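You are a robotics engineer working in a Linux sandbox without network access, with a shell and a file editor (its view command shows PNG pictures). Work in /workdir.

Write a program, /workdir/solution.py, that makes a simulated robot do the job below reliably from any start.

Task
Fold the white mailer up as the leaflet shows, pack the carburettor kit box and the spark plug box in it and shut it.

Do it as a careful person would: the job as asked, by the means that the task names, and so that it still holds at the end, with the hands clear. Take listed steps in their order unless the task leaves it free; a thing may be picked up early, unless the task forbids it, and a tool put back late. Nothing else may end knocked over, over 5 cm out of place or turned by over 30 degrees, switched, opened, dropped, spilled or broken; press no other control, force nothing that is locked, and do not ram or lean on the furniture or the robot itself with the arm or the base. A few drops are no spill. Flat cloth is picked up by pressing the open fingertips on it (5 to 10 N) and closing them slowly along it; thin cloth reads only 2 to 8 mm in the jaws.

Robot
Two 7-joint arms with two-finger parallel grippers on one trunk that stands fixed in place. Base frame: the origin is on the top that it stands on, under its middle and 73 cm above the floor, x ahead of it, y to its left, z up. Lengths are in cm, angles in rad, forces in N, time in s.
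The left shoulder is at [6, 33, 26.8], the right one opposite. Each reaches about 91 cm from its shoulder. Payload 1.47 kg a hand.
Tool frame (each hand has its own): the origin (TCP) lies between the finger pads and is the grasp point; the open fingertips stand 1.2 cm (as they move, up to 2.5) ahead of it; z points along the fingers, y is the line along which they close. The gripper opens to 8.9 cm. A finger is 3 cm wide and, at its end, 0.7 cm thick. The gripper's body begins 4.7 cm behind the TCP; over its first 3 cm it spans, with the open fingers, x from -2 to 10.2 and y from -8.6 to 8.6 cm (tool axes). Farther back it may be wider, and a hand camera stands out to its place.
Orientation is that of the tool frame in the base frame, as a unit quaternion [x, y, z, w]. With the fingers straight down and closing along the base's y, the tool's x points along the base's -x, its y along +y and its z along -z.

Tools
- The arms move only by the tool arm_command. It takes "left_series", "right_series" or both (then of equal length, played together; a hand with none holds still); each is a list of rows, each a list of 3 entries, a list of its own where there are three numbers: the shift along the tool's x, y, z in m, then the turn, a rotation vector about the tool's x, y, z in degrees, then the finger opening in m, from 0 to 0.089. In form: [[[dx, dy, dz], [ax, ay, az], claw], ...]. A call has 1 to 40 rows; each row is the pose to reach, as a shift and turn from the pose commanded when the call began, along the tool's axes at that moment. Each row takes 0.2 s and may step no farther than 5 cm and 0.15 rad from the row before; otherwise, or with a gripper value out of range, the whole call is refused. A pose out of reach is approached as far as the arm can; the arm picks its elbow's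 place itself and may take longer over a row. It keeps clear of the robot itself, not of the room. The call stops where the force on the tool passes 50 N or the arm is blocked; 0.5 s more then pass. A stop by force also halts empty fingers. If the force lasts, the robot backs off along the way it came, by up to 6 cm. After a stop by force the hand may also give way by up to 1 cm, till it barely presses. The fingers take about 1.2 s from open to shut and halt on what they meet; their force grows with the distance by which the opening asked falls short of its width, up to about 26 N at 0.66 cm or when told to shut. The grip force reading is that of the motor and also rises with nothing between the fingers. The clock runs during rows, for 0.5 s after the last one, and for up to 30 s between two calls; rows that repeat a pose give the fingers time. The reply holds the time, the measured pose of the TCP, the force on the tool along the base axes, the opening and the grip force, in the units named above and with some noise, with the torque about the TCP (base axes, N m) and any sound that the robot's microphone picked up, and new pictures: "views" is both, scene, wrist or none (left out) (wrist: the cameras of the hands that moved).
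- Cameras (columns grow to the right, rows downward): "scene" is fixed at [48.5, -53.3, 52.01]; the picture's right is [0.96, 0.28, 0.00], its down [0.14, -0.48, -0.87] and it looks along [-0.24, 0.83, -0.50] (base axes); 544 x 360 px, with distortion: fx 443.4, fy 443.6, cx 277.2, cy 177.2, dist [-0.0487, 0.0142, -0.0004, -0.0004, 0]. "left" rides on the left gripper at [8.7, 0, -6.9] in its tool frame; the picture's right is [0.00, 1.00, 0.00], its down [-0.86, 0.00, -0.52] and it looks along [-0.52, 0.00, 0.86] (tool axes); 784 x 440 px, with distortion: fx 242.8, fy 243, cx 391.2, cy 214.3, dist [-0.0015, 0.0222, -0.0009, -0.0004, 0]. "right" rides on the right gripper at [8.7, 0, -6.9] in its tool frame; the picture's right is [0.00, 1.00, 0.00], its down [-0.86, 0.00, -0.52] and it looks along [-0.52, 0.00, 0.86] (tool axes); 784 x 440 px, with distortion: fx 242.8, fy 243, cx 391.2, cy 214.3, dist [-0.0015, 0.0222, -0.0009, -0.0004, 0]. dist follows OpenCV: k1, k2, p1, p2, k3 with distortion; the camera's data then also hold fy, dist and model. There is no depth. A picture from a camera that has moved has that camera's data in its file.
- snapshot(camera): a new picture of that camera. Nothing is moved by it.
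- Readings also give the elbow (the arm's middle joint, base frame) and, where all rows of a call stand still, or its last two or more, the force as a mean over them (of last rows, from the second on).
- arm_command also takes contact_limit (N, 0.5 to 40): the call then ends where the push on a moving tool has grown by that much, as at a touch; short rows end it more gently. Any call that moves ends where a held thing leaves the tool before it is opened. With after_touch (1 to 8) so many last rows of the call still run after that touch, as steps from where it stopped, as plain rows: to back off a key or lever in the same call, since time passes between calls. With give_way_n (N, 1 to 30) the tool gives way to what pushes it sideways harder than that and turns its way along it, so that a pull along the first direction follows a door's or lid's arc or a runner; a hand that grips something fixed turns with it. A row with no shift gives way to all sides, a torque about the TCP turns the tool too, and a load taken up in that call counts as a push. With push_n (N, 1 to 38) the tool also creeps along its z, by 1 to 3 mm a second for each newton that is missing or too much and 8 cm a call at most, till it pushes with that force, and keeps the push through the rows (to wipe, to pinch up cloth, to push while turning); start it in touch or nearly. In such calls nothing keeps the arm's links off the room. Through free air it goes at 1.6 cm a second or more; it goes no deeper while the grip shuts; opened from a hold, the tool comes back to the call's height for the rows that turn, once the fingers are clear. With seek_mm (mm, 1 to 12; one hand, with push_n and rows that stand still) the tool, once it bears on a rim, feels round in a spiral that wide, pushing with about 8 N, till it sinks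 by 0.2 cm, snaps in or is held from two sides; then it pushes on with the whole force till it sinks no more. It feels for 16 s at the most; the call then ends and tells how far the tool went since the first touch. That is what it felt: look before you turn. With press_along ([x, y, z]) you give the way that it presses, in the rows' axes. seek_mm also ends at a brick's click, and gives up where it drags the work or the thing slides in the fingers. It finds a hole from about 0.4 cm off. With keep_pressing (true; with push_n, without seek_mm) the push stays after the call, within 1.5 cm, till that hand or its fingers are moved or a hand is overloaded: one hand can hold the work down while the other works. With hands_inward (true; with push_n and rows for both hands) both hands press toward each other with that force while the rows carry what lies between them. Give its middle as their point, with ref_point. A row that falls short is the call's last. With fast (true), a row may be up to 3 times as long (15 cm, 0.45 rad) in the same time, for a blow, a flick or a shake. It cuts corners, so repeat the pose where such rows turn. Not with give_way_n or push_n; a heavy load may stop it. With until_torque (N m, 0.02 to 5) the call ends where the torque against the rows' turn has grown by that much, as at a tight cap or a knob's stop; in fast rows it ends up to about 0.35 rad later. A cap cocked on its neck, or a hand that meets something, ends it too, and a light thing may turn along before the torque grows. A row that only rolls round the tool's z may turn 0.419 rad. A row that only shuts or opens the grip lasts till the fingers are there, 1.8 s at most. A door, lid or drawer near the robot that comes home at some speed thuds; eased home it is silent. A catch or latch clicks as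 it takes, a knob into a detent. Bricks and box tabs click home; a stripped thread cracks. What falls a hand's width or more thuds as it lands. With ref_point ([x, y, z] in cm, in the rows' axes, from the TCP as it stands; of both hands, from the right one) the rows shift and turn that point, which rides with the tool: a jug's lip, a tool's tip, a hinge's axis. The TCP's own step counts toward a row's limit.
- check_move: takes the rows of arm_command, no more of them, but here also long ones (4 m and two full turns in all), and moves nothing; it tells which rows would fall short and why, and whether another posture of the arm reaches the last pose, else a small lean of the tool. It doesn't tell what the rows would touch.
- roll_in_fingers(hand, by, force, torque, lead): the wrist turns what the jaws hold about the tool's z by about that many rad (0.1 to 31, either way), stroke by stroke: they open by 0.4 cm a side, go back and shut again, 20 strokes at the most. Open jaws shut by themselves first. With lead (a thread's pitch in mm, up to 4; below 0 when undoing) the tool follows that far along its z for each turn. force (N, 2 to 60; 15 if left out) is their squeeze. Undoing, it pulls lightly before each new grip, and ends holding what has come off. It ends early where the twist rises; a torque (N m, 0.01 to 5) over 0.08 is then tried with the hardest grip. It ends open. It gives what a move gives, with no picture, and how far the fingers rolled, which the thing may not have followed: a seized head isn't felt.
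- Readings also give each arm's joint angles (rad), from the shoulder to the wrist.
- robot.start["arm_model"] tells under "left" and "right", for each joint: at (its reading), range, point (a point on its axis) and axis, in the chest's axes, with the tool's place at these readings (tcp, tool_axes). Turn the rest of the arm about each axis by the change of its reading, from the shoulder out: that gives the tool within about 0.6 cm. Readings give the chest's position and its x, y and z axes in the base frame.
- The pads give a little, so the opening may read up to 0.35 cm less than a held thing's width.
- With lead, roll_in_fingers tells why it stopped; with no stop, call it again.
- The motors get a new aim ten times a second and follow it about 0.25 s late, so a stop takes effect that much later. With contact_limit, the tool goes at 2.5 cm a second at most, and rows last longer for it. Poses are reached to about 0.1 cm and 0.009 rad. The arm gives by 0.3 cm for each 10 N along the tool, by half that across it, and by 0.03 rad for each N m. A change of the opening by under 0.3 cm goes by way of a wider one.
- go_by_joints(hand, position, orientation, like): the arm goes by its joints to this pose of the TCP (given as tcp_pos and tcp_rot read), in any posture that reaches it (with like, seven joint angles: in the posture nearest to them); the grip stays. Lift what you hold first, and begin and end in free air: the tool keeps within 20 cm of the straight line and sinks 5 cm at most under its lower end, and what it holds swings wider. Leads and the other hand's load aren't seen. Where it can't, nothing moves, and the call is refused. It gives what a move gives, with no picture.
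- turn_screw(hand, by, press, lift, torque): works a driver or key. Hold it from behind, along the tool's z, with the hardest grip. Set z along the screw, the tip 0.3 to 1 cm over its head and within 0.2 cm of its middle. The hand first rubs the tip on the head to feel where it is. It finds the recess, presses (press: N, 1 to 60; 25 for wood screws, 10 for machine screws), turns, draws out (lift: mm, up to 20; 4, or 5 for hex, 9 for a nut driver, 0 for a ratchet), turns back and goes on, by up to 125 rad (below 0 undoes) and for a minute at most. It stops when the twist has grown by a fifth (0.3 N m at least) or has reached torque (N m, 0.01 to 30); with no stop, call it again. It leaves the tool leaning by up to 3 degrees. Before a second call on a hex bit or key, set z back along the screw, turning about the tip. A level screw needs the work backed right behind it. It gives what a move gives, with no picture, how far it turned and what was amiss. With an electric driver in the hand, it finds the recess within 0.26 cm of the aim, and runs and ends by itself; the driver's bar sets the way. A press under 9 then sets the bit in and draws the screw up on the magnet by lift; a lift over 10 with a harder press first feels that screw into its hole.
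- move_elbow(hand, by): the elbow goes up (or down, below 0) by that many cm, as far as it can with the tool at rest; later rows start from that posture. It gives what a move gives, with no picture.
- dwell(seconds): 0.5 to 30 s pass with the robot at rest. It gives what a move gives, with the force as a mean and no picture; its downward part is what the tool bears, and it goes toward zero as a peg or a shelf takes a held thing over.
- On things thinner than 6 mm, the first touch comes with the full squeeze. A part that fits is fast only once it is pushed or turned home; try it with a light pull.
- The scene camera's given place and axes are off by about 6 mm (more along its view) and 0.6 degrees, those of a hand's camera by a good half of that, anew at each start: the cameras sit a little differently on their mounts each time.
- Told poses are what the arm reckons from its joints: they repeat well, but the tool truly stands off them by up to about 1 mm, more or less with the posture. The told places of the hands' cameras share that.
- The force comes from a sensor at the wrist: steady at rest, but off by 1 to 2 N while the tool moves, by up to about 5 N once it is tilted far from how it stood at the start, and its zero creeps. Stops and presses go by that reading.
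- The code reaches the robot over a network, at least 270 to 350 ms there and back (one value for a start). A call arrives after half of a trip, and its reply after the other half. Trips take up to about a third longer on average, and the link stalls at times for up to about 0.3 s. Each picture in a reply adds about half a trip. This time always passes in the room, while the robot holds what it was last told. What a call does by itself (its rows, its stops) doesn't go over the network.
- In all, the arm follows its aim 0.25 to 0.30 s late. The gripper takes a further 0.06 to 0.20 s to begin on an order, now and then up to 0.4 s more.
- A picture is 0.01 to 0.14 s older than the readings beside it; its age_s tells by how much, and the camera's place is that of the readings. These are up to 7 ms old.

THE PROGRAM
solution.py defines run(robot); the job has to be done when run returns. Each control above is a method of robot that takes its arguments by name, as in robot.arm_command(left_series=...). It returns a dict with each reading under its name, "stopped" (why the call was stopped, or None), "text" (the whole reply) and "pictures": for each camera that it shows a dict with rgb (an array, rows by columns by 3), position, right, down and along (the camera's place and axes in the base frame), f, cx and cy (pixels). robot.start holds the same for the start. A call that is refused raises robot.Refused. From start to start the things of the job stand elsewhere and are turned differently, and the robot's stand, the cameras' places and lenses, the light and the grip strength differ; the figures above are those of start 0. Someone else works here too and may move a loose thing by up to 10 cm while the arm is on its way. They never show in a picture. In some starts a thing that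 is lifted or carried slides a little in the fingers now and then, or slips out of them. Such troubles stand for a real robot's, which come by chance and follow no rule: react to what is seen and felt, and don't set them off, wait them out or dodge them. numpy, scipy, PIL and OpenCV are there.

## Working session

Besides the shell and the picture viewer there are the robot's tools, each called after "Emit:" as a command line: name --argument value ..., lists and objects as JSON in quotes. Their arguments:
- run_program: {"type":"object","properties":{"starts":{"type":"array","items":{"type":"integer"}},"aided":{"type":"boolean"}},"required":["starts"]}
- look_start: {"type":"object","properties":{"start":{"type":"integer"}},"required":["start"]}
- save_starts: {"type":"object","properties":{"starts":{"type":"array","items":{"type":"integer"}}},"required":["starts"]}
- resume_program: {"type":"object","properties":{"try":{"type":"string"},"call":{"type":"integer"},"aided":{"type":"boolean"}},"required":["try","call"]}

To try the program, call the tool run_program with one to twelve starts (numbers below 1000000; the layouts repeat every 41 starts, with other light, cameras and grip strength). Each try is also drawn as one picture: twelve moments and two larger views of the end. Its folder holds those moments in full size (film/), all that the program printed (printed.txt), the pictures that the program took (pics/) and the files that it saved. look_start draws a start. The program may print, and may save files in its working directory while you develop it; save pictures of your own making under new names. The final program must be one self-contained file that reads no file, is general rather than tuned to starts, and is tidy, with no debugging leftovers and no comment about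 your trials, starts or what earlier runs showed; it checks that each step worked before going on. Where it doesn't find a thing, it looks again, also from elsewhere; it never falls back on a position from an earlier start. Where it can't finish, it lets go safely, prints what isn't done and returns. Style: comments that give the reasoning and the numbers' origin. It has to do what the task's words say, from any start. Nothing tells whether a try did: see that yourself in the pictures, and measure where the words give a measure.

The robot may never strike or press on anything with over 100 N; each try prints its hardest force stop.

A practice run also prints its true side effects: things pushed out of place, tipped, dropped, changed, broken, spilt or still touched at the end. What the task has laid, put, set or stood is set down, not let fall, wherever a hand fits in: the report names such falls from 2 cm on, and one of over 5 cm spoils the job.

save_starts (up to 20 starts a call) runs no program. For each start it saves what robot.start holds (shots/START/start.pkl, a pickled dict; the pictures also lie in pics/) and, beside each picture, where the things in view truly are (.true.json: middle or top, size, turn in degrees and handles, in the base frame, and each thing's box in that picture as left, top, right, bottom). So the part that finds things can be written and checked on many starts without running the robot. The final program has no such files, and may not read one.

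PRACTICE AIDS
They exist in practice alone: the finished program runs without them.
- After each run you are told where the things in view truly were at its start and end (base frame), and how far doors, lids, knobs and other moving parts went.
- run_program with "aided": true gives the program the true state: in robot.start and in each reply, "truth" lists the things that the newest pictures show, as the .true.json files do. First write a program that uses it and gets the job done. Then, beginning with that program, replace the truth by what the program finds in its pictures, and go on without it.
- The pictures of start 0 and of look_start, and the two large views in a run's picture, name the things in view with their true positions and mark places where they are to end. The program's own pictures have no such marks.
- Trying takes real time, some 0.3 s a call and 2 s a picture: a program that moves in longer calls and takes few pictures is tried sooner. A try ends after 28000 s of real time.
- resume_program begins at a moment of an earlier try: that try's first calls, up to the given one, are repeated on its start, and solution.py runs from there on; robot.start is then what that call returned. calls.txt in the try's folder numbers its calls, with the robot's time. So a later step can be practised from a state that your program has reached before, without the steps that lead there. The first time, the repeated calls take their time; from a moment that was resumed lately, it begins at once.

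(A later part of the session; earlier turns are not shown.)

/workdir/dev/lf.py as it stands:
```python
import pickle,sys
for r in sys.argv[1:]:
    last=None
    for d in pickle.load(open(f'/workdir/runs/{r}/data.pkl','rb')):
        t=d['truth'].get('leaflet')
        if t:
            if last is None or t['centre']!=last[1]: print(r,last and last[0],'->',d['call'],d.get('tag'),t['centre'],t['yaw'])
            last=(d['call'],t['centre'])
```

Emit:
run_program --starts '[10,23,38,13,19,21,25,31,36]' --aided true

```text
start 10: the program ran to its end; ended at 952 s after 363 calls; force stops 0; side effects: none; picture: runs/076_start10/film.png
truly, at the start (base frame, cm): white mailer middle [14.8, -1.2, 0.2], turned -80.0 degrees; carburettor kit box middle [21.2, -31.5, 0.9], turned 37.0 degrees; white mailer inside top [15.2, -1.1, 0.3], turned -80.0 degrees; spark plug box middle [23.3, 43.3, 1.1], turned 4.0 degrees; leaflet middle [51.9, 5.0, 13.3], turned -85.0 degrees; white mailer right lid wing middle [32.8, -8.7, 0.2], turned to 0.0 degrees (shut 90.0, open 0.0); white mailer tuck flap middle [38.7, 2.9, 0.2], turned to -0.0 degrees (shut 90.0, open 0.0); white mailer right back ear middle [24.8, -10.9, 0.2], turned to 0.0 degrees (shut 90.0, open 0.0); white mailer lid middle [31.0, 1.6, 0.2], turned to -0.0 degrees (shut 90.0, open 0.0); white mailer left lid wing middle [29.2, 12.0, 0.2], turned to 0.0 degrees (shut 90.0, open 0.0); white mailer back wall middle [23.0, 0.2, 0.2], turned to -0.0 degrees (shut 90.0, open 0.0); white mailer right wall top middle [17.6, -17.0, 0.2], turned to -0.0 degrees (shut 90.0, open 0.0); white mailer right inner wall middle [18.2, -20.3, 0.2], turned to -0.0 degrees (shut 90.0, open 0.0); white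 mailer right outer wall middle [17.0, -13.5, 0.2], turned to -0.0 degrees (shut 90.0, open 0.0); white mailer left back ear middle [21.0, 11.3, 0.2], turned to 0.0 degrees (shut 90.0, open 0.0); grease tin middle [67.0, -39.0, 3.1], turned -90.0 degrees
truly, at the end (base frame, cm): grease tin middle [67.0, -39.0, 3.1], turned -90.0 degrees; white mailer right wall top middle [23.6, 9.5, 6.5], turned to 89.7 degrees (shut 90.0, open 0.0); white mailer right front ear middle [26.8, 9.6, 3.4], turned to 89.4 degrees (shut 90.0, open 0.0); hand cleaner tin middle [66.0, -51.0, 5.0], turned -90.0 degrees; white mailer right outer wall middle [23.6, 9.8, 3.3], turned to 89.6 degrees (shut 90.0, open 0.0); white mailer right inner wall middle [23.6, 9.1, 3.4], turned to 89.8 degrees (shut 90.0, open 0.0); white mailer right lid wing middle [23.5, 8.7, 3.9], turned to 89.0 degrees (shut 90.0, open 0.0); white mailer left front ear middle [27.6, -8.4, 3.4], turned to 89.4 degrees (shut 90.0, open 0.0); washing basket middle [32.5, -53.0, 4.3], turned -90.0 degrees; blue t-shirt middle [33.3, -55.3, 4.8], its own corners (two of the hem, then the upper outer ends) [[42.7, -54.4, 0.8], [32.3, -57.2, 0.6], [41.4, -42.4, 1.6], [40.2, -61.2, 0.5]], the middle of its top edge [22.3, -52.0, 0.9], 12% lying open; white mailer left wall top middle [24.4, -8.5, 6.4], turned to 92.5 degrees (shut 90.0, open 0.0); leaflet middle [52.3, 5.2, 13.3], turned -85.0 degrees; white mailer left outer wall middle [24.4, -8.9, 3.3], turned to 89.6 degrees (shut 90.0, open 0.0); white mailer left inner wall middle [24.4, -8.2, 3.4], turned to 86.9 degrees (shut 90.0, open 0.0); white mailer left lid wing middle [24.2, -7.8, 3.9], turned to 89.0 degrees (shut 90.0, open 0.0); white mailer lid middle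 [24.0, 0.5, 6.2], turned to 91.4 degrees (shut 90.0, open 0.0)
truly, parts that move: white mailer right lid wing turns from 90 (shut) to 0 (open) degrees: 0 at the start, 0 to 91.9 on the way, 89 at the end; white mailer tuck flap turns from 90 (shut) to 0 (open) degrees: -0 at the start, -0 to 111.1 on the way, 88 at the end; white mailer right back ear turns from 90 (shut) to 0 (open) degrees: 0 at the start, -0.2 to 170.4 on the way, 89.5 at the end; white mailer lid turns from 90 (shut) to 0 (open) degrees: -0 at the start, -0.2 to 91.5 on the way, 91.4 at the end; white mailer left lid wing turns from 90 (shut) to 0 (open) degrees: 0 at the start, -0.2 to 92.2 on the way, 89 at the end; white mailer back wall turns from 90 (shut) to 0 (open) degrees: -0 at the start, -0 to 139.8 on the way, 91.2 at the end; white mailer right wall top turns from 90 (shut) to 0 (open) degrees: -0 at the start, -0.1 to 98.7 on the way, 89.7 at the end; white mailer right inner wall turns from 90 (shut) to 0 (open) degrees: -0 at the start, -0 to 109.4 on the way, 89.8 at the end
ALL DONE 951.4

start 23: the program ran to its end; ended at 1180 s after 416 calls; force stops 0; side effects: none; picture: runs/076_start23/film.png
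truly, at the start (base frame, cm): white mailer middle [9.6, 15.1, 0.2], turned -82.0 degrees; carburettor kit box middle [26.8, -1.5, 0.9], turned 13.0 degrees; white mailer inside top [10.0, 15.2, 0.3], turned -82.0 degrees; spark plug box middle [6.2, 65.6, 1.1], turned 146.0 degrees; leaflet middle [52.3, 22.4, 13.3], turned -99.0 degrees; white mailer tuck flap middle [33.6, 18.6, 0.2], turned to -0.0 degrees (shut 90.0, open 0.0); white mailer right lid wing middle [27.4, 7.1, 0.2], turned to 0.0 degrees (shut 90.0, open 0.0); white mailer lid middle [25.9, 17.5, 0.2], turned to -0.0 degrees (shut 90.0, open 0.0); white mailer right back ear middle [19.3, 5.2, 0.2], turned to 0.0 degrees (shut 90.0, open 0.0); grease tin middle [67.0, -19.0, 3.1], turned -90.0 degrees; white mailer back wall middle [17.8, 16.3, 0.2], turned to -0.0 degrees (shut 90.0, open 0.0); white mailer left lid wing middle [24.3, 27.9, 0.2], turned to 0.0 degrees (shut 90.0, open 0.0); blue tray middle [29.5, 104.0, 1.8], turned -90.0 degrees; white mailer right wall top middle [11.9, -0.7, 0.2], turned to -0.0 degrees (shut 90.0, open 0.0); white mailer right outer wall middle [11.4, 2.7, 0.2], turned to -0.0 degrees (shut 90.0, open 0.0); white mailer right inner wall middle [12.4, -4.1, 0.2], turned to -0.0 degrees (shut 90.0, open 0.0)
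truly, at the end (base frame, cm): hand cleaner tin middle [66.0, -31.0, 5.0], turned -90.0 degrees; blue t-shirt middle [33.3, -35.3, 4.8], its own corners (two of the hem, then the upper outer ends) [[42.7, -34.4, 0.8], [32.3, -37.2, 0.6], [41.4, -22.4, 1.6], [40.2, -41.2, 0.5]], the middle of its top edge [22.3, -32.0, 0.9], 12% lying open; washing basket middle [32.5, -33.0, 4.3], turned -90.0 degrees; grinding paste tin middle [63.0, -42.0, 2.4], turned -90.0 degrees; grease tin middle [67.0, -19.0, 3.1], turned -90.0 degrees; leaflet middle [55.6, 29.0, 13.3], turned -103.0 degrees; white mailer right wall top middle [23.6, 9.7, 6.5], turned to 89.5 degrees (shut 90.0, open 0.0); white mailer right front ear middle [26.8, 9.7, 3.4], turned to 89.4 degrees (shut 90.0, open 0.0); white mailer right outer wall middle [23.6, 10.0, 3.3], turned to 89.6 degrees (shut 90.0, open 0.0); white mailer right inner wall middle [23.6, 9.3, 3.4], turned to 89.8 degrees (shut 90.0, open 0.0); white mailer right lid wing middle [23.5, 8.9, 3.9], turned to 89.0 degrees (shut 90.0, open 0.0); white mailer left front ear middle [26.8, -8.4, 3.4], turned to 89.4 degrees (shut 90.0, open 0.0); white mailer left wall top middle [23.6, -8.4, 6.4], turned to 92.6 degrees (shut 90.0, open 0.0); white mailer left outer wall middle [23.6, -8.7, 3.3], turned to 89.6 degrees (shut 90.0, open 0.0); white mailer left inner wall middle [23.6, -8.0, 3.4], turned to 86.7 degrees (shut 90.0, open 0.0); white mailer lid middle [23.6, 0.7, 6.2], turned to 91.4 degrees (shut 90.0, open 0.0)
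truly, parts that move: white mailer tuck flap turns from 90 (shut) to 0 (open) degrees: -0 at the start, -1 to 110.7 on the way, 88 at the end; white mailer right lid wing turns from 90 (shut) to 0 (open) degrees: 0 at the start, -0.4 to 91.7 on the way, 89 at the end; white mailer lid turns from 90 (shut) to 0 (open) degrees: -0 at the start, -0 to 91.5 on the way, 91.4 at the end; white mailer right back ear turns from 90 (shut) to 0 (open) degrees: 0 at the start, 0 to 172 on the way, 89.5 at the end; white mailer back wall turns from 90 (shut) to 0 (open) degrees: -0 at the start, -0 to 139.7 on the way, 91.2 at the end; white mailer left lid wing turns from 90 (shut) to 0 (open) degrees: 0 at the start, 0 to 92.3 on the way, 89 at the end; white mailer right wall top turns from 90 (shut) to 0 (open) degrees: -0 at the start, -0.1 to 96.3 on the way, 89.5 at the end; white mailer right outer wall turns from 90 (shut) to 0 (open) degrees: -0 at the start, -0 to 90.5 on the way, 89.6 at the end
287 second_side sup 0.48 at [26.1, 25.0] 88 err u-0.10 v0.11 y-0.1 front=87/87 back=85/85 t+=90/95 i+=90/86
ALL DONE 1180.1

start 38: the program ran to its end; ended at 1054 s after 406 calls; force stops 0; side effects: none; picture: runs/076_start38/film.png
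truly, at the start (base frame, cm): white mailer middle [15.4, 14.7, 0.2], turned -61.0 degrees; carburettor kit box middle [12.8, -7.5, 0.9], turned 166.0 degrees; spark plug box middle [13.7, 61.0, 1.1], turned -87.0 degrees; leaflet middle [52.1, 15.8, 13.3], turned -99.0 degrees; white mailer right lid wing middle [34.8, 13.4, 0.2], turned to 0.0 degrees (shut 90.0, open 0.0); white mailer right back ear middle [27.9, 8.8, 0.2], turned to 0.0 degrees (shut 90.0, open 0.0); white mailer right inner wall middle [24.6, -2.3, 0.2], turned to -0.0 degrees (shut 90.0, open 0.0); white mailer right wall top middle [23.0, 0.7, 0.2], turned to -0.0 degrees (shut 90.0, open 0.0); white mailer tuck flap middle [36.6, 26.3, 0.2], turned to -0.0 degrees (shut 90.0, open 0.0); white mailer lid middle [29.8, 22.6, 0.2], turned to -0.0 degrees (shut 90.0, open 0.0); white mailer right outer wall middle [21.3, 3.8, 0.2], turned to -0.0 degrees (shut 90.0, open 0.0); white mailer back wall middle [22.7, 18.7, 0.2], turned to -0.0 degrees (shut 90.0, open 0.0); grease tin middle [67.0, -19.0, 3.1], turned -90.0 degrees
truly, at the end (base frame, cm): hand cleaner tin middle [66.0, -31.0, 5.0], turned -90.0 degrees; blue t-shirt middle [33.3, -35.3, 4.8], its own corners (two of the hem, then the upper outer ends) [[42.7, -34.4, 0.8], [32.3, -37.2, 0.6], [41.4, -22.4, 1.6], [40.2, -41.2, 0.5]], the middle of its top edge [22.3, -32.0, 0.9], 12% lying open; washing basket middle [32.5, -33.0, 4.3], turned -90.0 degrees; grinding paste tin middle [63.0, -42.0, 2.4], turned -90.0 degrees; grease tin middle [67.0, -19.0, 3.1], turned -90.0 degrees; white mailer right wall top middle [23.2, 9.5, 6.5], turned to 89.9 degrees (shut 90.0, open 0.0); white mailer right front ear middle [26.4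, 9.6, 3.4], turned to 89.4 degrees (shut 90.0, open 0.0); leaflet middle [53.0, 16.0, 13.3], turned -96.0 degrees; white mailer right outer wall middle [23.2, 9.9, 3.3], turned to 89.6 degrees (shut 90.0, open 0.0); white mailer right inner wall middle [23.2, 9.1, 3.4], turned to 89.5 degrees (shut 90.0, open 0.0); white mailer right lid wing middle [23.1, 8.7, 3.9], turned to 89.0 degrees (shut 90.0, open 0.0); white mailer left front ear middle [27.0, -8.4, 3.4], turned to 89.4 degrees (shut 90.0, open 0.0); white mailer left wall top middle [23.8, -8.5, 6.4], turned to 93.3 degrees (shut 90.0, open 0.0); white mailer left outer wall middle [23.9, -8.8, 3.3], turned to 89.6 degrees (shut 90.0, open 0.0); white mailer left inner wall middle [23.8, -8.1, 3.3], turned to 86.1 degrees (shut 90.0, open 0.0); white mailer left lid wing middle [23.7, -7.7, 3.9], turned to 89.0 degrees (shut 90.0, open 0.0)
truly, parts that move: white mailer right lid wing turns from 90 (shut) to 0 (open) degrees: 0 at the start, 0 to 91.9 on the way, 89 at the end; white mailer right back ear turns from 90 (shut) to 0 (open) degrees: 0 at the start, 0 to 171.9 on the way, 89.5 at the end; white mailer right inner wall turns from 90 (shut) to 0 (open) degrees: -0 at the start, -0 to 109.5 on the way, 89.5 at the end; white mailer right wall top turns from 90 (shut) to 0 (open) degrees: -0 at the start, -0.2 to 96.4 on the way, 89.9 at the end; white mailer tuck flap turns from 90 (shut) to 0 (open) degrees: -0 at the start, -0.8 to 110.2 on the way, 88 at the end; white mailer lid turns from 90 (shut) to 0 (open) degrees: -0 at the start, -0 to 91.5 on the way, 91.5 at the end; white mailer right outer wall turns from 90 (shut) to 0 (open) degrees: -0 at the start, -0.4 to 90.5 on the way,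 89.6 at the end; white mailer back wall turns from 90 (shut) to 0 (open) degrees: -0 at the start, -0 to 139.7 on the way, 91.2 at the end
ALL DONE 1053.9

start 13: the program ran to its end; ended at 642 s after 276 calls; force stops 0; side effects: none; picture: runs/076_start13/film.png
truly, at the start (base frame, cm): white mailer middle [30.9, 1.8, 0.2], turned 87.0 degrees; carburettor kit box middle [17.1, 23.5, 0.9], turned 7.0 degrees; white mailer inside top [30.5, 1.8, 0.3], turned 87.0 degrees; spark plug box middle [11.0, -16.7, 1.1], turned 167.0 degrees; white mailer left front ear middle [38.3, -9.9, 0.2], turned to -0.0 degrees (shut 90.0, open 0.0); white mailer left outer wall middle [30.1, -10.7, 0.2], turned to -0.0 degrees (shut 90.0, open 0.0); white mailer left wall top middle [29.9, -14.1, 0.2], turned to -0.0 degrees (shut 90.0, open 0.0); white mailer left inner wall middle [29.7, -17.5, 0.2], turned to -0.0 degrees (shut 90.0, open 0.0); white mailer front wall middle [39.1, 1.3, 0.2], turned to -0.0 degrees (shut 90.0, open 0.0); white mailer right inner wall middle [32.0, 21.2, 0.2], turned to -0.0 degrees (shut 90.0, open 0.0); white mailer left back ear middle [22.1, -9.0, 0.2], turned to 0.0 degrees (shut 90.0, open 0.0); white mailer right wall top middle [31.8, 17.8, 0.2], turned to -0.0 degrees (shut 90.0, open 0.0); white mailer right front ear middle [39.6, 12.6, 0.2], turned to -0.0 degrees (shut 90.0, open 0.0); white mailer right outer wall middle [31.6, 14.3, 0.2], turned to -0.0 degrees (shut 90.0, open 0.0); white mailer back wall middle [22.6, 2.3, 0.2], turned to -0.0 degrees (shut 90.0, open 0.0); white mailer right back ear middle [23.4, 13.5, 0.2], turned to 0.0 degrees (shut 90.0, open 0.0)
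truly, at the end (base frame, cm): white mailer left wall top middle [27.3, -12.4, 6.4], turned to 92.7 degrees (shut 90.0, open 0.0); white mailer left outer wall middle [27.3, -12.8, 3.3], turned to 89.6 degrees (shut 90.0, open 0.0); white mailer left front ear middle [30.5, -12.3, 3.4], turned to 89.4 degrees (shut 90.0, open 0.0); white mailer left lid wing middle [27.1, -11.7, 3.9], turned to 88.5 degrees (shut 90.0, open 0.0); white mailer left inner wall middle [27.3, -12.1, 3.4], turned to 87.1 degrees (shut 90.0, open 0.0); white mailer right wall top middle [26.9, 5.6, 6.5], turned to 90.7 degrees (shut 90.0, open 0.0); white mailer right outer wall middle [26.9, 5.9, 3.3], turned to 89.6 degrees (shut 90.0, open 0.0); white mailer right front ear middle [30.1, 5.7, 3.4], turned to 89.4 degrees (shut 90.0, open 0.0); white mailer right inner wall middle [26.9, 5.2, 3.4], turned to 88.7 degrees (shut 90.0, open 0.0); white mailer lid middle [27.0, -3.4, 6.2], turned to 91.4 degrees (shut 90.0, open 0.0); white mailer right lid wing middle [26.7, 4.8, 3.9], turned to 89.0 degrees (shut 90.0, open 0.0); white mailer tuck flap middle [32.0, -3.3, 3.2], turned to 88.0 degrees (shut 90.0, open 0.0); white mailer front wall middle [32.5, -3.3, 3.3], turned to 84.3 degrees (shut 90.0, open 0.0); white mailer back wall middle [22.0, -3.5, 3.3], turned to 91.2 degrees (shut 90.0, open 0.0); washing basket middle [2.5, 58.0, 4.3], turned 90.0 degrees; blue t-shirt middle [1.7, 60.3, 4.8], its own corners (two of the hem, then the upper outer ends) [[-7.7, 59.4, 0.8], [2.7, 62.2, 0.6], [-6.4, 47.4, 1.6], [-5.2, 66.2, 0.5]], the middle of its top edge [12.7, 57.0, 0.9], 12% lying open
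truly, parts that move: white mailer left front ear turns from 90 (shut) to 0 (open) degrees: -0 at the start, -0 to 169.2 on the way, 89.4 at the end; white mailer left outer wall turns from 90 (shut) to 0 (open) degrees: -0 at the start, -2.8 to 90.5 on the way, 89.6 at the end; white mailer left wall top turns from 90 (shut) to 0 (open) degrees: -0 at the start, -0 to 98.7 on the way, 92.7 at the end; white mailer left inner wall turns from 90 (shut) to 0 (open) degrees: -0 at the start, -0 to 110.4 on the way, 87.1 at the end; white mailer front wall turns from 90 (shut) to 0 (open) degrees: -0 at the start, -24.2 to 112 on the way, 84.3 at the end; white mailer right inner wall turns from 90 (shut) to 0 (open) degrees: -0 at the start, -0 to 109.7 on the way, 88.7 at the end; white mailer left back ear turns from 90 (shut) to 0 (open) degrees: 0 at the start, -3.3 to 169.5 on the way, 89.5 at the end; white mailer right wall top turns from 90 (shut) to 0 (open) degrees: -0 at the start, -0 to 98.6 on the way, 90.7 at the end
ALL DONE 642.1

start 19: the program ran to its end; ended at 667 s after 285 calls; force stops 0; side effects: none; picture: runs/076_start19/film.png
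truly, at the start (base frame, cm): white mailer middle [20.1, 5.8, 0.2], turned 69.0 degrees; carburettor kit box middle [18.9, 30.2, 0.9], turned 46.0 degrees; white mailer inside top [19.8, 5.9, 0.3], turned 69.0 degrees; spark plug box middle [21.3, -26.2, 1.1], turned 42.0 degrees; white mailer right inner wall middle [27.2, 23.8, 0.2], turned to -0.0 degrees (shut 90.0, open 0.0); white mailer right wall top middle [26.0, 20.7, 0.2], turned to -0.0 degrees (shut 90.0, open 0.0); white mailer right front ear middle [31.8, 13.3, 0.2], turned to -0.0 degrees (shut 90.0, open 0.0); white mailer right outer wall middle [24.7, 17.4, 0.2], turned to -0.0 degrees (shut 90.0, open 0.0); white mailer left front ear middle [23.6, -7.7, 0.2], turned to -0.0 degrees (shut 90.0, open 0.0); white mailer front wall middle [27.8, 2.7, 0.2], turned to 0.0 degrees (shut 90.0, open 0.0); white mailer right back ear middle [16.7, 19.2, 0.2], turned to 0.0 degrees (shut 90.0, open 0.0); white mailer left outer wall middle [15.5, -5.9, 0.2], turned to -0.0 degrees (shut 90.0, open 0.0); white mailer left wall top middle [14.3, -9.1, 0.2], turned to -0.0 degrees (shut 90.0, open 0.0); white mailer left inner wall middle [13.0, -12.3, 0.2], turned to -0.0 degrees (shut 90.0, open 0.0); white mailer right lid wing middle [8.7, 21.6, 0.2], turned to 0.0 degrees (shut 90.0, open 0.0); white mailer back wall middle [12.4, 8.8, 0.2], turned to -0.0 degrees (shut 90.0, open 0.0)
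truly, at the end (base frame, cm): white mailer left wall top middle [28.2, -12.6, 6.4], turned to 91.9 degrees (shut 90.0, open 0.0); white mailer left outer wall middle [28.2, -12.9, 3.3], turned to 89.6 degrees (shut 90.0, open 0.0); white mailer left front ear middle [31.4, -12.3, 3.4], turned to 89.4 degrees (shut 90.0, open 0.0); white mailer left lid wing middle [28.0, -11.8, 3.9], turned to 89.0 degrees (shut 90.0, open 0.0); white mailer left inner wall middle [28.1, -12.2, 3.4], turned to 87.5 degrees (shut 90.0, open 0.0); white mailer right wall top middle [26.8, 5.4, 6.5], turned to 89.6 degrees (shut 90.0, open 0.0); white mailer right front ear middle [30.0, 5.6, 3.4], turned to 89.4 degrees (shut 90.0, open 0.0); white mailer right outer wall middle [26.8, 5.7, 3.3], turned to 89.6 degrees (shut 90.0, open 0.0); white mailer lid middle [27.5, -3.6, 6.2], turned to 91.4 degrees (shut 90.0, open 0.0); white mailer right inner wall middle [26.8, 5.0, 3.4], turned to 89.8 degrees (shut 90.0, open 0.0); white mailer right lid wing middle [26.7, 4.6, 3.9], turned to 89.0 degrees (shut 90.0, open 0.0); white mailer back wall middle [22.4, -4.0, 3.3], turned to 91.2 degrees (shut 90.0, open 0.0); white mailer tuck flap middle [32.4, -3.2, 3.2], turned to 88.0 degrees (shut 90.0, open 0.0); white mailer front wall middle [32.9, -3.2, 3.3], turned to 84.0 degrees (shut 90.0, open 0.0)
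truly, parts that move: white mailer right inner wall turns from 90 (shut) to 0 (open) degrees: -0 at the start, -0 to 109.7 on the way, 89.8 at the end; white mailer right wall top turns from 90 (shut) to 0 (open) degrees: -0 at the start, -0 to 99 on the way, 89.6 at the end; white mailer right front ear turns from 90 (shut) to 0 (open) degrees: -0 at the start, -0 to 163.2 on the way, 89.4 at the end; white mailer right outer wall turns from 90 (shut) to 0 (open) degrees: -0 at the start, -0.8 to 90.5 on the way, 89.6 at the end; white mailer left front ear turns from 90 (shut) to 0 (open) degrees: -0 at the start, -0 to 168.7 on the way, 89.4 at the end; white mailer front wall turns from 90 (shut) to 0 (open) degrees: 0 at the start, -23.4 to 112.1 on the way, 84 at the end; white mailer right back ear turns from 90 (shut) to 0 (open) degrees: 0 at the start, -0.9 to 172 on the way, 89.5 at the end; white mailer left outer wall turns from 90 (shut) to 0 (open) degrees: -0 at the start, -1.7 to 90.6 on the way, 89.6 at the end
ALL DONE 667.0

start 21: the program ran to its end; ended at 609 s after 267 calls; force stops 0; side effects: none; picture: runs/076_start21/film.png
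truly, at the start (base frame, cm): white mailer middle [21.6, 7.7, 0.2], turned 111.0 degrees; carburettor kit box middle [22.8, 40.3, 0.9], turned -17.0 degrees; white mailer inside top [21.2, 7.6, 0.3], turned 111.0 degrees; spark plug box middle [12.3, -21.6, 1.1], turned 116.0 degrees; blue t-shirt middle [-3.3, 65.3, 4.8], its own corners (two of the hem, then the upper outer ends) [[-12.7, 64.4, 0.8], [-2.2, 67.2, 0.6], [-11.3, 52.4, 1.6], [-10.2, 71.2, 0.5]], the middle of its top edge [7.7, 62.0, 0.9], 12% lying open; washing basket middle [-2.5, 63.0, 4.3], turned 90.0 degrees; white mailer left front ear middle [33.3, 0.2, 0.2], turned to -0.0 degrees (shut 90.0, open 0.0); white mailer front wall middle [29.3, 10.7, 0.2], turned to 0.0 degrees (shut 90.0, open 0.0); white mailer left wall top middle [27.4, -7.2, 0.2], turned to -0.0 degrees (shut 90.0, open 0.0); white mailer left outer wall middle [26.1, -3.9, 0.2], turned to -0.0 degrees (shut 90.0, open 0.0); white mailer left inner wall middle [28.6, -10.3, 0.2], turned to -0.0 degrees (shut 90.0, open 0.0); white mailer right front ear middle [25.2, 21.2, 0.2], turned to -0.0 degrees (shut 90.0, open 0.0); white mailer left back ear middle [18.1, -5.7, 0.2], turned to 0.0 degrees (shut 90.0, open 0.0); white mailer back wall middle [13.9, 4.7, 0.2], turned to -0.0 degrees (shut 90.0, open 0.0); white mailer right outer wall middle [17.1, 19.4, 0.2], turned to -0.0 degrees (shut 90.0, open 0.0)
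truly, at the end (base frame, cm): white mailer left wall top middle [27.2, -12.7, 6.4], turned to 92.8 degrees (shut 90.0, open 0.0); white mailer left outer wall middle [27.2, -13.0, 3.3], turned to 89.6 degrees (shut 90.0, open 0.0); white mailer left front ear middle [30.3, -12.6, 3.4], turned to 89.4 degrees (shut 90.0, open 0.0); white mailer left lid wing middle [27.0, -11.9, 3.9], turned to 89.0 degrees (shut 90.0, open 0.0); white mailer left inner wall middle [27.1, -12.3, 3.4], turned to 86.6 degrees (shut 90.0, open 0.0); white mailer right wall top middle [26.9, 5.3, 6.5], turned to 90.4 degrees (shut 90.0, open 0.0); white mailer right outer wall middle [26.9, 5.7, 3.3], turned to 89.6 degrees (shut 90.0, open 0.0); white mailer right front ear middle [30.1, 5.4, 3.4], turned to 89.4 degrees (shut 90.0, open 0.0); white mailer lid middle [27.0, -3.7, 6.2], turned to 91.4 degrees (shut 90.0, open 0.0); white mailer right inner wall middle [26.9, 5.0, 3.4], turned to 89.0 degrees (shut 90.0, open 0.0); white mailer right lid wing middle [26.7, 4.6, 3.9], turned to 89.0 degrees (shut 90.0, open 0.0); white mailer front wall middle [32.5, -3.6, 3.3], turned to 84.3 degrees (shut 90.0, open 0.0); white mailer tuck flap middle [31.9, -3.6, 3.2], turned to 88.0 degrees (shut 90.0, open 0.0); white mailer back wall middle [21.9, -3.8, 3.3], turned to 91.2 degrees (shut 90.0, open 0.0)
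truly, parts that move: white mailer left front ear turns from 90 (shut) to 0 (open) degrees: -0 at the start, -0 to 167.9 on the way, 89.4 at the end; white mailer front wall turns from 90 (shut) to 0 (open) degrees: 0 at the start, -23 to 111.6 on the way, 84.3 at the end; white mailer left wall top turns from 90 (shut) to 0 (open) degrees: -0 at the start, -0 to 95.3 on the way, 92.8 at the end; white mailer left outer wall turns from 90 (shut) to 0 (open) degrees: -0 at the start, -2.4 to 90.6 on the way, 89.6 at the end; white mailer left inner wall turns from 90 (shut) to 0 (open) degrees: -0 at the start, -0 to 109.4 on the way, 86.6 at the end; white mailer right front ear turns from 90 (shut) to 0 (open) degrees: -0 at the start, -0 to 164.9 on the way, 89.4 at the end; white mailer left back ear turns from 90 (shut) to 0 (open) degrees: 0 at the start, -3 to 170.2 on the way, 89.5 at the end; white mailer back wall turns from 90 (shut) to 0 (open) degrees: -0 at the start, -0 to 139.4 on the way, 91.2 at the end
110 true_up_walls sup 0.60 at [26.4, -3.1] 67 err u-0.12 v-0.18 y0.2 front=84/88 back=90/90
ALL DONE 609.3

start 25: the program ran to its end; ended at 642 s after 275 calls; force stops 0; side effects: none; picture: runs/076_start25/film.png
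truly, at the start (base frame, cm): white mailer middle [22.6, 16.9, 0.2], turned 121.0 degrees; carburettor kit box middle [17.9, 48.4, 0.9], turned -163.0 degrees; white mailer inside top [22.2, 16.7, 0.3], turned 121.0 degrees; spark plug box middle [22.9, -9.1, 1.1], turned 17.0 degrees; blue t-shirt middle [-3.3, 75.3, 4.8], its own corners (two of the hem, then the upper outer ends) [[-12.7, 74.4, 0.8], [-2.2, 77.2, 0.6], [-11.3, 62.4, 1.6], [-10.2, 81.2, 0.5]], the middle of its top edge [7.7, 72.0, 0.9], 12% lying open; washing basket middle [-2.5, 73.0, 4.3], turned 90.0 degrees; white mailer left front ear middle [35.3, 11.3, 0.2], turned to -0.0 degrees (shut 90.0, open 0.0); white mailer left wall top middle [30.7, 3.1, 0.2], turned to -0.0 degrees (shut 90.0, open 0.0); white mailer left inner wall middle [32.4, 0.2, 0.2], turned to -0.0 degrees (shut 90.0, open 0.0); white mailer left outer wall middle [28.9, 6.1, 0.2], turned to -0.0 degrees (shut 90.0, open 0.0); white mailer front wall middle [29.7, 21.1, 0.2], turned to 0.0 degrees (shut 90.0, open 0.0); white mailer left back ear middle [21.3, 3.0, 0.2], turned to 0.0 degrees (shut 90.0, open 0.0); white mailer back wall middle [15.4, 12.7, 0.2], turned to -0.0 degrees (shut 90.0, open 0.0); white mailer left lid wing middle [13.7, -0.5, 0.2], turned to 0.0 degrees (shut 90.0, open 0.0); white mailer right front ear middle [23.9, 30.7, 0.2], turned to -0.0 degrees (shut 90.0, open 0.0); white mailer lid middle [8.4, 8.5, 0.2], turned to -0.0 degrees (shut 90.0, open 0.0)
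truly, at the end (base frame, cm): white mailer left wall top middle [27.8, -12.4, 6.4], turned to 93.3 degrees (shut 90.0, open 0.0); white mailer left outer wall middle [27.8, -12.7, 3.3], turned to 89.6 degrees (shut 90.0, open 0.0); white mailer left front ear middle [31.0, -12.4, 3.4], turned to 89.4 degrees (shut 90.0, open 0.0); white mailer left lid wing middle [27.7, -11.6, 3.9], turned to 89.0 degrees (shut 90.0, open 0.0); white mailer left inner wall middle [27.8, -12.0, 3.4], turned to 86.1 degrees (shut 90.0, open 0.0); white mailer right wall top middle [27.8, 5.6, 6.5], turned to 90.8 degrees (shut 90.0, open 0.0); white mailer right outer wall middle [27.8, 6.0, 3.3], turned to 89.6 degrees (shut 90.0, open 0.0); white mailer right front ear middle [31.0, 5.6, 3.4], turned to 89.4 degrees (shut 90.0, open 0.0); white mailer right inner wall middle [27.8, 5.3, 3.4], turned to 88.6 degrees (shut 90.0, open 0.0); white mailer right lid wing middle [27.6, 4.8, 3.9], turned to 88.9 degrees (shut 90.0, open 0.0); white mailer lid middle [27.8, -3.4, 6.2], turned to 91.4 degrees (shut 90.0, open 0.0); white mailer tuck flap middle [32.7, -3.4, 3.2], turned to 88.0 degrees (shut 90.0, open 0.0); white mailer front wall middle [33.2, -3.4, 3.3], turned to 84.4 degrees (shut 90.0, open 0.0); white mailer back wall middle [22.7, -3.4, 3.3], turned to 91.2 degrees (shut 90.0, open 0.0)
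truly, parts that move: white mailer left front ear turns from 90 (shut) to 0 (open) degrees: -0 at the start, -0 to 168.5 on the way, 89.4 at the end; white mailer left wall top turns from 90 (shut) to 0 (open) degrees: -0 at the start, -0 to 98.4 on the way, 93.3 at the end; white mailer left inner wall turns from 90 (shut) to 0 (open) degrees: -0 at the start, -0 to 109.5 on the way, 86.1 at the end; white mailer left outer wall turns from 90 (shut) to 0 (open) degrees: -0 at the start, -2.9 to 90.6 on the way, 89.6 at the end; white mailer front wall turns from 90 (shut) to 0 (open) degrees: 0 at the start, -24.8 to 112.2 on the way, 84.4 at the end; white mailer left back ear turns from 90 (shut) to 0 (open) degrees: 0 at the start, -3.7 to 171.3 on the way, 89.5 at the end; white mailer back wall turns from 90 (shut) to 0 (open) degrees: -0 at the start, -0 to 140 on the way, 91.2 at the end; white mailer left lid wing turns from 90 (shut) to 0 (open) degrees: 0 at the start, -0.1 to 92.1 on the way, 89 at the end
239 take_hold sup 0.82 at [26.7, 1.1] 112 err u-0.40 v-0.14 y0.1 t-=90/94
ALL DONE 641.5

start 31: the program ran to its end; ended at 597 s after 254 calls; force stops 0; side effects: none; picture: runs/076_start31/film.png
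truly, at the start (base frame, cm): white mailer middle [23.3, 5.2, 0.2], turned 119.0 degrees; carburettor kit box middle [17.3, 37.9, 0.9], turned -52.0 degrees; white mailer inside top [23.0, 5.0, 0.3], turned 119.0 degrees; spark plug box middle [25.9, -34.3, 1.1], turned -84.0 degrees; white mailer left front ear middle [35.9, -0.7, 0.2], turned to -0.0 degrees (shut 90.0, open 0.0); white mailer left inner wall middle [32.8, -11.7, 0.2], turned to -0.0 degrees (shut 90.0, open 0.0); white mailer left wall top middle [31.1, -8.8, 0.2], turned to -0.0 degrees (shut 90.0, open 0.0); blue t-shirt middle [-3.3, 65.3, 4.8], its own corners (two of the hem, then the upper outer ends) [[-12.7, 64.4, 0.8], [-2.2, 67.2, 0.6], [-11.3, 52.4, 1.6], [-10.2, 71.2, 0.5]], the middle of its top edge [7.7, 62.0, 0.9], 12% lying open; white mailer left outer wall middle [29.4, -5.7, 0.2], turned to -0.0 degrees (shut 90.0, open 0.0); washing basket middle [-2.5, 63.0, 4.3], turned 90.0 degrees; white mailer front wall middle [30.5, 9.2, 0.2], turned to 0.0 degrees (shut 90.0, open 0.0); white mailer left back ear middle [21.7, -8.6, 0.2], turned to 0.0 degrees (shut 90.0, open 0.0); white mailer back wall middle [16.1, 1.1, 0.2], turned to -0.0 degrees (shut 90.0, open 0.0); white mailer left lid wing middle [14.1, -12.0, 0.2], turned to 0.0 degrees (shut 90.0, open 0.0); white mailer right front ear middle [24.9, 19.0, 0.2], turned to -0.0 degrees (shut 90.0, open 0.0)
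truly, at the end (base frame, cm): white mailer left wall top middle [27.2, -12.5, 6.4], turned to 93.6 degrees (shut 90.0, open 0.0); white mailer left outer wall middle [27.2, -12.8, 3.3], turned to 89.6 degrees (shut 90.0, open 0.0); white mailer left front ear middle [30.4, -12.5, 3.4], turned to 89.4 degrees (shut 90.0, open 0.0); white mailer left lid wing middle [27.0, -11.7, 3.9], turned to 89.0 degrees (shut 90.0, open 0.0); white mailer left inner wall middle [27.2, -12.1, 3.3], turned to 85.8 degrees (shut 90.0, open 0.0); white mailer right wall top middle [27.1, 5.6, 6.4], turned to 91.2 degrees (shut 90.0, open 0.0); white mailer right outer wall middle [27.1, 5.9, 3.3], turned to 89.6 degrees (shut 90.0, open 0.0); white mailer right front ear middle [30.3, 5.6, 3.4], turned to 89.4 degrees (shut 90.0, open 0.0); white mailer right inner wall middle [27.1, 5.2, 3.4], turned to 88.2 degrees (shut 90.0, open 0.0); white mailer lid middle [27.1, -3.5, 6.2], turned to 91.5 degrees (shut 90.0, open 0.0); white mailer right lid wing middle [27.0, 4.8, 3.9], turned to 89.0 degrees (shut 90.0, open 0.0); white mailer front wall middle [32.6, -3.4, 3.3], turned to 84.6 degrees (shut 90.0, open 0.0); white mailer tuck flap middle [32.0, -3.4, 3.2], turned to 88.0 degrees (shut 90.0, open 0.0); white mailer back wall middle [22.1, -3.5, 3.3], turned to 91.2 degrees (shut 90.0, open 0.0)
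truly, parts that move: white mailer left front ear turns from 90 (shut) to 0 (open) degrees: -0 at the start, -0 to 169.5 on the way, 89.4 at the end; white mailer left inner wall turns from 90 (shut) to 0 (open) degrees: -0 at the start, -0 to 109.9 on the way, 85.8 at the end; white mailer left wall top turns from 90 (shut) to 0 (open) degrees: -0 at the start, -0 to 97.8 on the way, 93.6 at the end; white mailer left outer wall turns from 90 (shut) to 0 (open) degrees: -0 at the start, -2.6 to 90.6 on the way, 89.6 at the end; white mailer front wall turns from 90 (shut) to 0 (open) degrees: 0 at the start, -24.6 to 112.1 on the way, 84.6 at the end; white mailer left back ear turns from 90 (shut) to 0 (open) degrees: 0 at the start, -3.7 to 170.1 on the way, 89.5 at the end; white mailer back wall turns from 90 (shut) to 0 (open) degrees: -0 at the start, -0.1 to 139.9 on the way, 91.2 at the end; white mailer left lid wing turns from 90 (shut) to 0 (open) degrees: 0 at the start, 0 to 92 on the way, 89 at the end
ALL DONE 596.7

start 36: the program ran to its end; ended at 635 s after 267 calls; force stops 0; side effects: none; picture: runs/076_start36/film.png
truly, at the start (base frame, cm): white mailer middle [29.7, 3.6, 0.2], turned 105.0 degrees; carburettor kit box middle [13.6, 23.1, 0.9], turned 115.0 degrees; white mailer inside top [29.3, 3.5, 0.3], turned 105.0 degrees; spark plug box middle [16.3, -26.2, 1.1], turned -64.0 degrees; white mailer right front ear middle [34.8, 16.6, 0.2], turned to -0.0 degrees (shut 90.0, open 0.0); white mailer front wall middle [37.7, 5.7, 0.2], turned to 0.0 degrees (shut 90.0, open 0.0); white mailer right outer wall middle [26.5, 15.7, 0.2], turned to -0.0 degrees (shut 90.0, open 0.0); white mailer left front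 ear middle [40.5, -5.2, 0.2], turned to -0.0 degrees (shut 90.0, open 0.0); white mailer left wall top middle [33.8, -11.9, 0.2], turned to -0.0 degrees (shut 90.0, open 0.0); white mailer left outer wall middle [32.9, -8.5, 0.2], turned to -0.0 degrees (shut 90.0, open 0.0); white mailer right wall top middle [25.7, 19.1, 0.2], turned to -0.0 degrees (shut 90.0, open 0.0); white mailer left inner wall middle [34.7, -15.1, 0.2], turned to -0.0 degrees (shut 90.0, open 0.0); white mailer right inner wall middle [24.8, 22.3, 0.2], turned to -0.0 degrees (shut 90.0, open 0.0); white mailer left back ear middle [24.7, -9.4, 0.2], turned to 0.0 degrees (shut 90.0, open 0.0); white mailer right back ear middle [19.0, 12.4, 0.2], turned to 0.0 degrees (shut 90.0, open 0.0); white mailer back wall middle [21.7, 1.5, 0.2], turned to -0.0 degrees (shut 90.0, open 0.0)
truly, at the end (base frame, cm): white mailer left wall top middle [27.2, -12.7, 6.4], turned to 93.5 degrees (shut 90.0, open 0.0); white mailer left outer wall middle [27.2, -13.0, 3.3], turned to 89.6 degrees (shut 90.0, open 0.0); white mailer left front ear middle [30.4, -12.6, 3.4], turned to 89.4 degrees (shut 90.0, open 0.0); white mailer left lid wing middle [27.1, -11.9, 3.9], turned to 89.0 degrees (shut 90.0, open 0.0); white mailer left inner wall middle [27.2, -12.3, 3.3], turned to 85.9 degrees (shut 90.0, open 0.0); white mailer right wall top middle [27.0, 5.4, 6.4], turned to 91.3 degrees (shut 90.0, open 0.0); white mailer right outer wall middle [27.0, 5.7, 3.3], turned to 89.6 degrees (shut 90.0, open 0.0); white mailer right front ear middle [30.2, 5.4, 3.4], turned to 89.4 degrees (shut 90.0, open 0.0); white mailer lid middle [27.1, -3.6, 6.2], turned to 91.4 degrees (shut 90.0, open 0.0);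 white mailer right inner wall middle [27.0, 5.0, 3.4], turned to 88.1 degrees (shut 90.0, open 0.0); white mailer right lid wing middle [26.8, 4.6, 3.9], turned to 89.0 degrees (shut 90.0, open 0.0); white mailer front wall middle [32.6, -3.6, 3.3], turned to 84.4 degrees (shut 90.0, open 0.0); white mailer tuck flap middle [32.0, -3.6, 3.2], turned to 88.0 degrees (shut 90.0, open 0.0); white mailer back wall middle [22.0, -3.7, 3.3], turned to 91.2 degrees (shut 90.0, open 0.0); washing basket middle [2.5, 58.0, 4.3], turned 90.0 degrees; blue t-shirt middle [1.7, 60.3, 4.8], its own corners (two of the hem, then the upper outer ends) [[-7.7, 59.4, 0.8], [2.8, 62.2, 0.6], [-6.3, 47.4, 1.6], [-5.2, 66.2, 0.5]], the middle of its top edge [12.7, 57.0, 0.9], 12% lying open
truly, parts that move: white mailer right front ear turns from 90 (shut) to 0 (open) degrees: -0 at the start, -0 to 163.9 on the way, 89.4 at the end; white mailer front wall turns from 90 (shut) to 0 (open) degrees: 0 at the start, -24 to 112 on the way, 84.4 at the end; white mailer right outer wall turns from 90 (shut) to 0 (open) degrees: -0 at the start, -0 to 90.5 on the way, 89.6 at the end; white mailer left front ear turns from 90 (shut) to 0 (open) degrees: -0 at the start, -0 to 169.2 on the way, 89.4 at the end; white mailer left wall top turns from 90 (shut) to 0 (open) degrees: -0 at the start, -0 to 95.8 on the way, 93.5 at the end; white mailer left outer wall turns from 90 (shut) to 0 (open) degrees: -0 at the start, -2.7 to 90.6 on the way, 89.6 at the end; white mailer right wall top turns from 90 (shut) to 0 (open) degrees: -0 at the start, -0 to 99 on the way, 91.3 at the end; white mailer left inner wall turns from 90 (shut) to 0 (open) degrees: -0 at the start, -0 to 109.6 on the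 way, 85.9 at the end
ALL DONE 635.2
```

```bash
cd /workdir/runs; cp -r ../src ../dev/src_076; python ../dev/lf.py 076_start10 076_start23 076_start38; for s in 10 23 38; do grep -E 'turn_blank sup|pry_front_wall sup|take_hold sup|crease_walls sup|raise_walls sup' 076_start$s/log.txt | head -9| awk '{printf "%s %s %s%s %s | ", $1,substr($2,1,4),$6,$7,$8}'; echo; done; grep -c . 076_start23/log.txt; awk '$1>=36 && $1<=175' 076_start23/log.txt | grep -v 'press:' | sed -E 's/ (raise_walls|make_room):[0-9]+//; s/ w[0-9.]+ q4[^e]*el\[[^]]*\]//g; s/\["stopped.*/STOP/; s/ \[\]//; s/:[0-9]+//g' | cut -c1-110 | awk '$1<=140'
```

```text
076_start10 None -> 8 None [51.9, 5.0, 13.3] -85.0
076_start10 46 -> 74 turn_blank [52.3, 5.2, 13.3] -85.0
076_start23 None -> 5 None [52.3, 22.4, 13.3] -99.0
076_start23 198 -> 230 raise_walls [55.1, 29.2, 13.3] -104.0
076_start38 None -> 5 None [52.1, 15.8, 13.3] -99.0
46 turn [12.5,-1.6] -45 | 60 turn [11.5,-3.4] -12 | 75 turn [13.2,-6.7] 41 | 89 turn [13.1,-6.6] 48 | 102 pry_ [13.1,-6.6] 48 | 126 take [22.0,9.7] 90 | 136 crea [18.4,14.6] 160 | 159 rais [26.0,25.2] 87 | 162 take [26.0,25.2] 87 | 
74 turn [10.2,14.8] -65 | 89 turn [11.3,14.0] -50 | 103 turn [12.1,13.5] -39 | 117 turn [13.3,13.2] -12 | 131 turn [14.6,13.7] 2 | 146 turn [15.2,15.3] 24 | 161 turn [15.3,15.8] 32 | 174 pry_ [15.3,15.8] 32 | 198 take [21.9,9.7] 91 | 
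99 turn [15.8,14.9] -55 | 113 turn [17.1,15.8] -32 | 128 turn [16.9,19.6] 15 | 143 turn [16.7,21.7] 45 | 156 pry_ [16.7,21.7] 45 | 180 take [21.9,9.7] 90 | 190 crea [18.2,14.7] 160 | 213 rais [26.1,25.2] 87 | 216 take [26.1,25.2] 87 | 
378
36 85.4 home seek_carton l[29.97, 35.98, 24.01] F[0.2, -0.1, 0.4]
37 89.8 seek_carton survey r[30.06, -19.97, 24.0] F[-0.1, 0.4, -0.4]
39 95.2 home seek_carton r[50.09, -28.98, 24.98] F[0.0, 0.0, 0.3]
40 99.2 seek_carton survey l[32.01, 45.93, 23.97] F[-0.7, -0.8, 0.0]
42 103.9 home seek_carton l[30.02, 36.01, 24.05] F[0.3, -0.1, 0.3]
43 105.9 seek_carton survey l[26.03, 56.03, 24.06] F[0.2, -0.2, 1.4]
45 108.3 home seek_carton l[30.0, 35.96, 23.99] F[0.3, -0.1, 0.3]
46 110.5 seek_carton survey l[20.01, 60.01, 24.0] F[0.1, -0.6, 0.9]
48 113.3 home seek_carton l[29.99, 35.97, 24.05] F[0.5, -0.1, 0.2]
48 survey sup 0.86 at [9.6, 15.1] -82 err u0.03 v0.00 y0.5
49 116.7 pick park l[31.57, -0.29, 17.32] F[-0.2, 0.0, -0.7]
50 118.1 pick park l[30.29, -0.54, 11.58] F[-0.4, 0.1, -1.0]
52 121.5 pick park l[30.35, -0.57, 11.57] F[-0.4, 0.2, -1.1]
53 126.2 pick park l[27.29, -1.32, 2.73] F[-0.4, 0.2, -1.0]
54 128.4 pick park l[27.49, -1.2, 3.09] F[-0.4, 0.5, -0.5]
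55 135.7 park l[26.96, 55.95, 3.96] F[-0.4, -0.1, -1.0]
56 137.4 set_down park l[27.02, 56.02, 3.11] F[-0.4, -0.4, 0.1] STOP
57 139.8 set_down park l[27.02, 56.03, 3.1] F[-0.5, -0.3, -0.5]
58 141.5 park l[26.91, 55.98, 16.18] F[-0.3, -0.2, -0.3]
59 143.3 home park l[30.03, 35.99, 24.0] F[0.3, 0.1, 0.5]
60 145.0 home park l[30.05, 35.97, 24.02] F[0.3, 0.1, 0.3]
61 176.4 approach turn_blank r[43.03, -14.11, 26.97] F[0.3, 0.1, 0.2]
62 178.8 approach turn_blank r[14.58, 18.64, 14.28] F[-1.0, -0.1, -0.5]
63 181.9 approach turn_blank r[14.55, 18.71, 14.3] F[-1.4, -0.1, 0.2]
64 184.2 approach turn_blank l[34.21, 9.44, 14.78] F[0.8, 0.7, -0.4]
65 186.5 approach turn_blank l[34.18, 9.44, 14.76] F[0.8, 0.5, -0.5]
70 195.6 turn_blank l[34.16, 9.49, 5.79] F[0.7, 0.6, -0.1]
71 201.6 turn_blank l[35.94, 17.41, 2.83] F[1.1, -2.9, 4.1]
72 203.3 turn_blank l[35.95, 17.54, 14.78] F[0.8, 0.6, -0.2] r[14.51, 18.66, 14.75] F[-0.7, -0.1, -0.4]
74 turn_blank sup 0.87 at [10.2, 14.8] -65 err u-0.00 v-0.07 y0.1
75 207.0 home turn_blank l[29.99, 35.99, 23.96] F[0.0, -0.1, 0.5]
76 209.5 home turn_blank r[43.03, -14.06, 27.04] F[0.3, 0.1, -0.1]
77 211.8 home turn_blank r[50.0, -28.88, 25.01] F[-0.1, -0.2, 0.0]
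78 235.5 approach turn_blank l[15.52, 15.5, 14.3] F[-0.1, -1.0, 1.6]
79 237.8 approach turn_blank r[43.06, -14.13, 26.96] F[0.1, 0.0, 0.1]
80 240.7 approach turn_blank r[13.33, -4.72, 14.47] F[0.5, 0.2, 0.1]
85 250.8 turn_blank r[13.3, -4.7, 5.46] F[0.4, 0.2, -0.3]
86 258.1 turn_blank r[24.27, -2.5, 2.74] F[1.1, 0.0, 0.8] STOP
87 259.8 turn_blank l[15.62, 15.44, 14.83] F[0.2, -1.2, 1.2] r[24.18, -2.53, 14.71] F[0.7, 0.6, -0.1]
89 turn_blank sup 0.86 at [11.3, 14.0] -50 err u0.02 v-0.04 y0.3
90 268.8 home turn_blank r[43.05, -13.99, 27.01] F[-0.1, 0.5, -0.2]
91 270.5 home turn_blank r[50.01, -29.02, 25.04] F[-0.2, -0.2, -0.2]
92 273.2 home turn_blank l[29.99, 36.01, 24.07] F[0.6, -0.5, 0.3]
93 295.0 approach turn_blank l[15.54, 14.66, 14.21] F[0.3, -0.7, 1.7]
94 297.3 approach turn_blank r[43.11, -14.08, 27.02] F[-0.3, -0.1, -0.3]
95 300.0 approach turn_blank r[19.37, -4.11, 14.41] F[0.8, 0.1, 0.2]
99 308.2 turn_blank r[19.4, -3.95, 5.49] F[0.5, 0.1, 0.0]
100 315.1 turn_blank r[28.47, 0.81, 2.71] F[2.0, 0.7, 2.9] STOP
101 316.8 turn_blank l[15.51, 14.61, 14.92] F[0.4, -0.6, 1.5] r[28.25, 0.73, 14.45] F[0.8, 0.0, -0.3]
103 turn_blank sup 0.91 at [12.1, 13.5] -39 err u0.02 v0.01 y0.3
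104 326.5 home turn_blank r[43.02, -13.97, 27.02] F[-0.2, 0.1, 0.1]
105 328.8 home turn_blank r[49.98, -28.97, 25.03] F[0.0, -0.1, 0.1]
106 331.5 home turn_blank l[29.99, 36.01, 24.02] F[0.0, -0.1, 0.2]
107 353.0 approach turn_blank l[17.26, 11.57, 13.98] F[0.1, -1.1, 2.1]
108 355.3 approach turn_blank r[43.05, -14.06, 27.03] F[-0.1, -0.1, -0.2]
109 358.6 approach turn_blank r[23.53, -2.66, 14.43] F[1.0, 0.1, -0.3]
113 365.8 turn_blank r[23.52, -2.69, 5.47] F[0.7, 0.0, 0.0]
114 375.5 turn_blank r[33.89, 10.8, 2.69] F[-0.8, -3.5, 7.2]
115 377.2 turn_blank l[17.33, 11.63, 14.85] F[0.0, -1.3, 1.8] r[33.72, 10.78, 14.52] F[0.8, -0.3, -0.1]
117 turn_blank sup 0.93 at [13.3, 13.2] -12 err u0.04 v-0.03 y-0.2
118 386.4 home turn_blank r[42.97, -13.95, 26.99] F[-0.5, -0.3, -0.2]
119 387.9 home turn_blank r[50.0, -29.03, 24.93] F[-0.2, -0.3, 0.0]
120 390.6 home turn_blank l[30.0, 36.04, 23.99] F[0.3, -0.4, 0.2]
121 397.1 approach turn_blank r[43.02, -14.08, 26.98] F[0.1, -0.1, -0.2]
122 400.3 approach turn_blank r[15.38, 16.79, 14.38] F[-1.1, -0.5, -0.4]
123 402.5 approach turn_blank l[30.68, 3.79, 14.39] F[0.8, 0.5, -1.3]
127 410.9 turn_blank l[30.68, 3.84, 5.45] F[0.6, 0.6, -1.1]
128 419.5 turn_blank l[35.57, 17.38, 2.68] F[0.5, -2.7, 5.8]
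129 421.2 turn_blank l[35.49, 17.46, 14.49] F[1.0, 0.2, -0.9] r[15.35, 16.73, 14.83] F[-0.8, -0.2, -0.2]
131 turn_blank sup 0.74 at [14.6, 13.7] 2 err u-0.11 v0.06 y-0.0
132 428.0 home turn_blank l[29.98, 36.0, 24.02] F[0.2, -0.5, -0.3]
133 430.4 home turn_blank r[43.03, -14.05, 26.99] F[0.0, -0.3, -0.3]
134 432.7 home turn_blank r[49.98, -28.88, 25.06] F[0.0, -0.2, -0.5]
135 457.8 approach turn_blank r[43.05, -14.07, 26.98] F[-0.2, 0.0, -0.2]
136 460.2 approach turn_blank r[16.8, 17.35, 14.28] F[-1.1, -0.6, -0.1]
137 462.6 approach turn_blank l[33.85, 8.16, 14.7] F[0.7, 0.7, -1.3]
```

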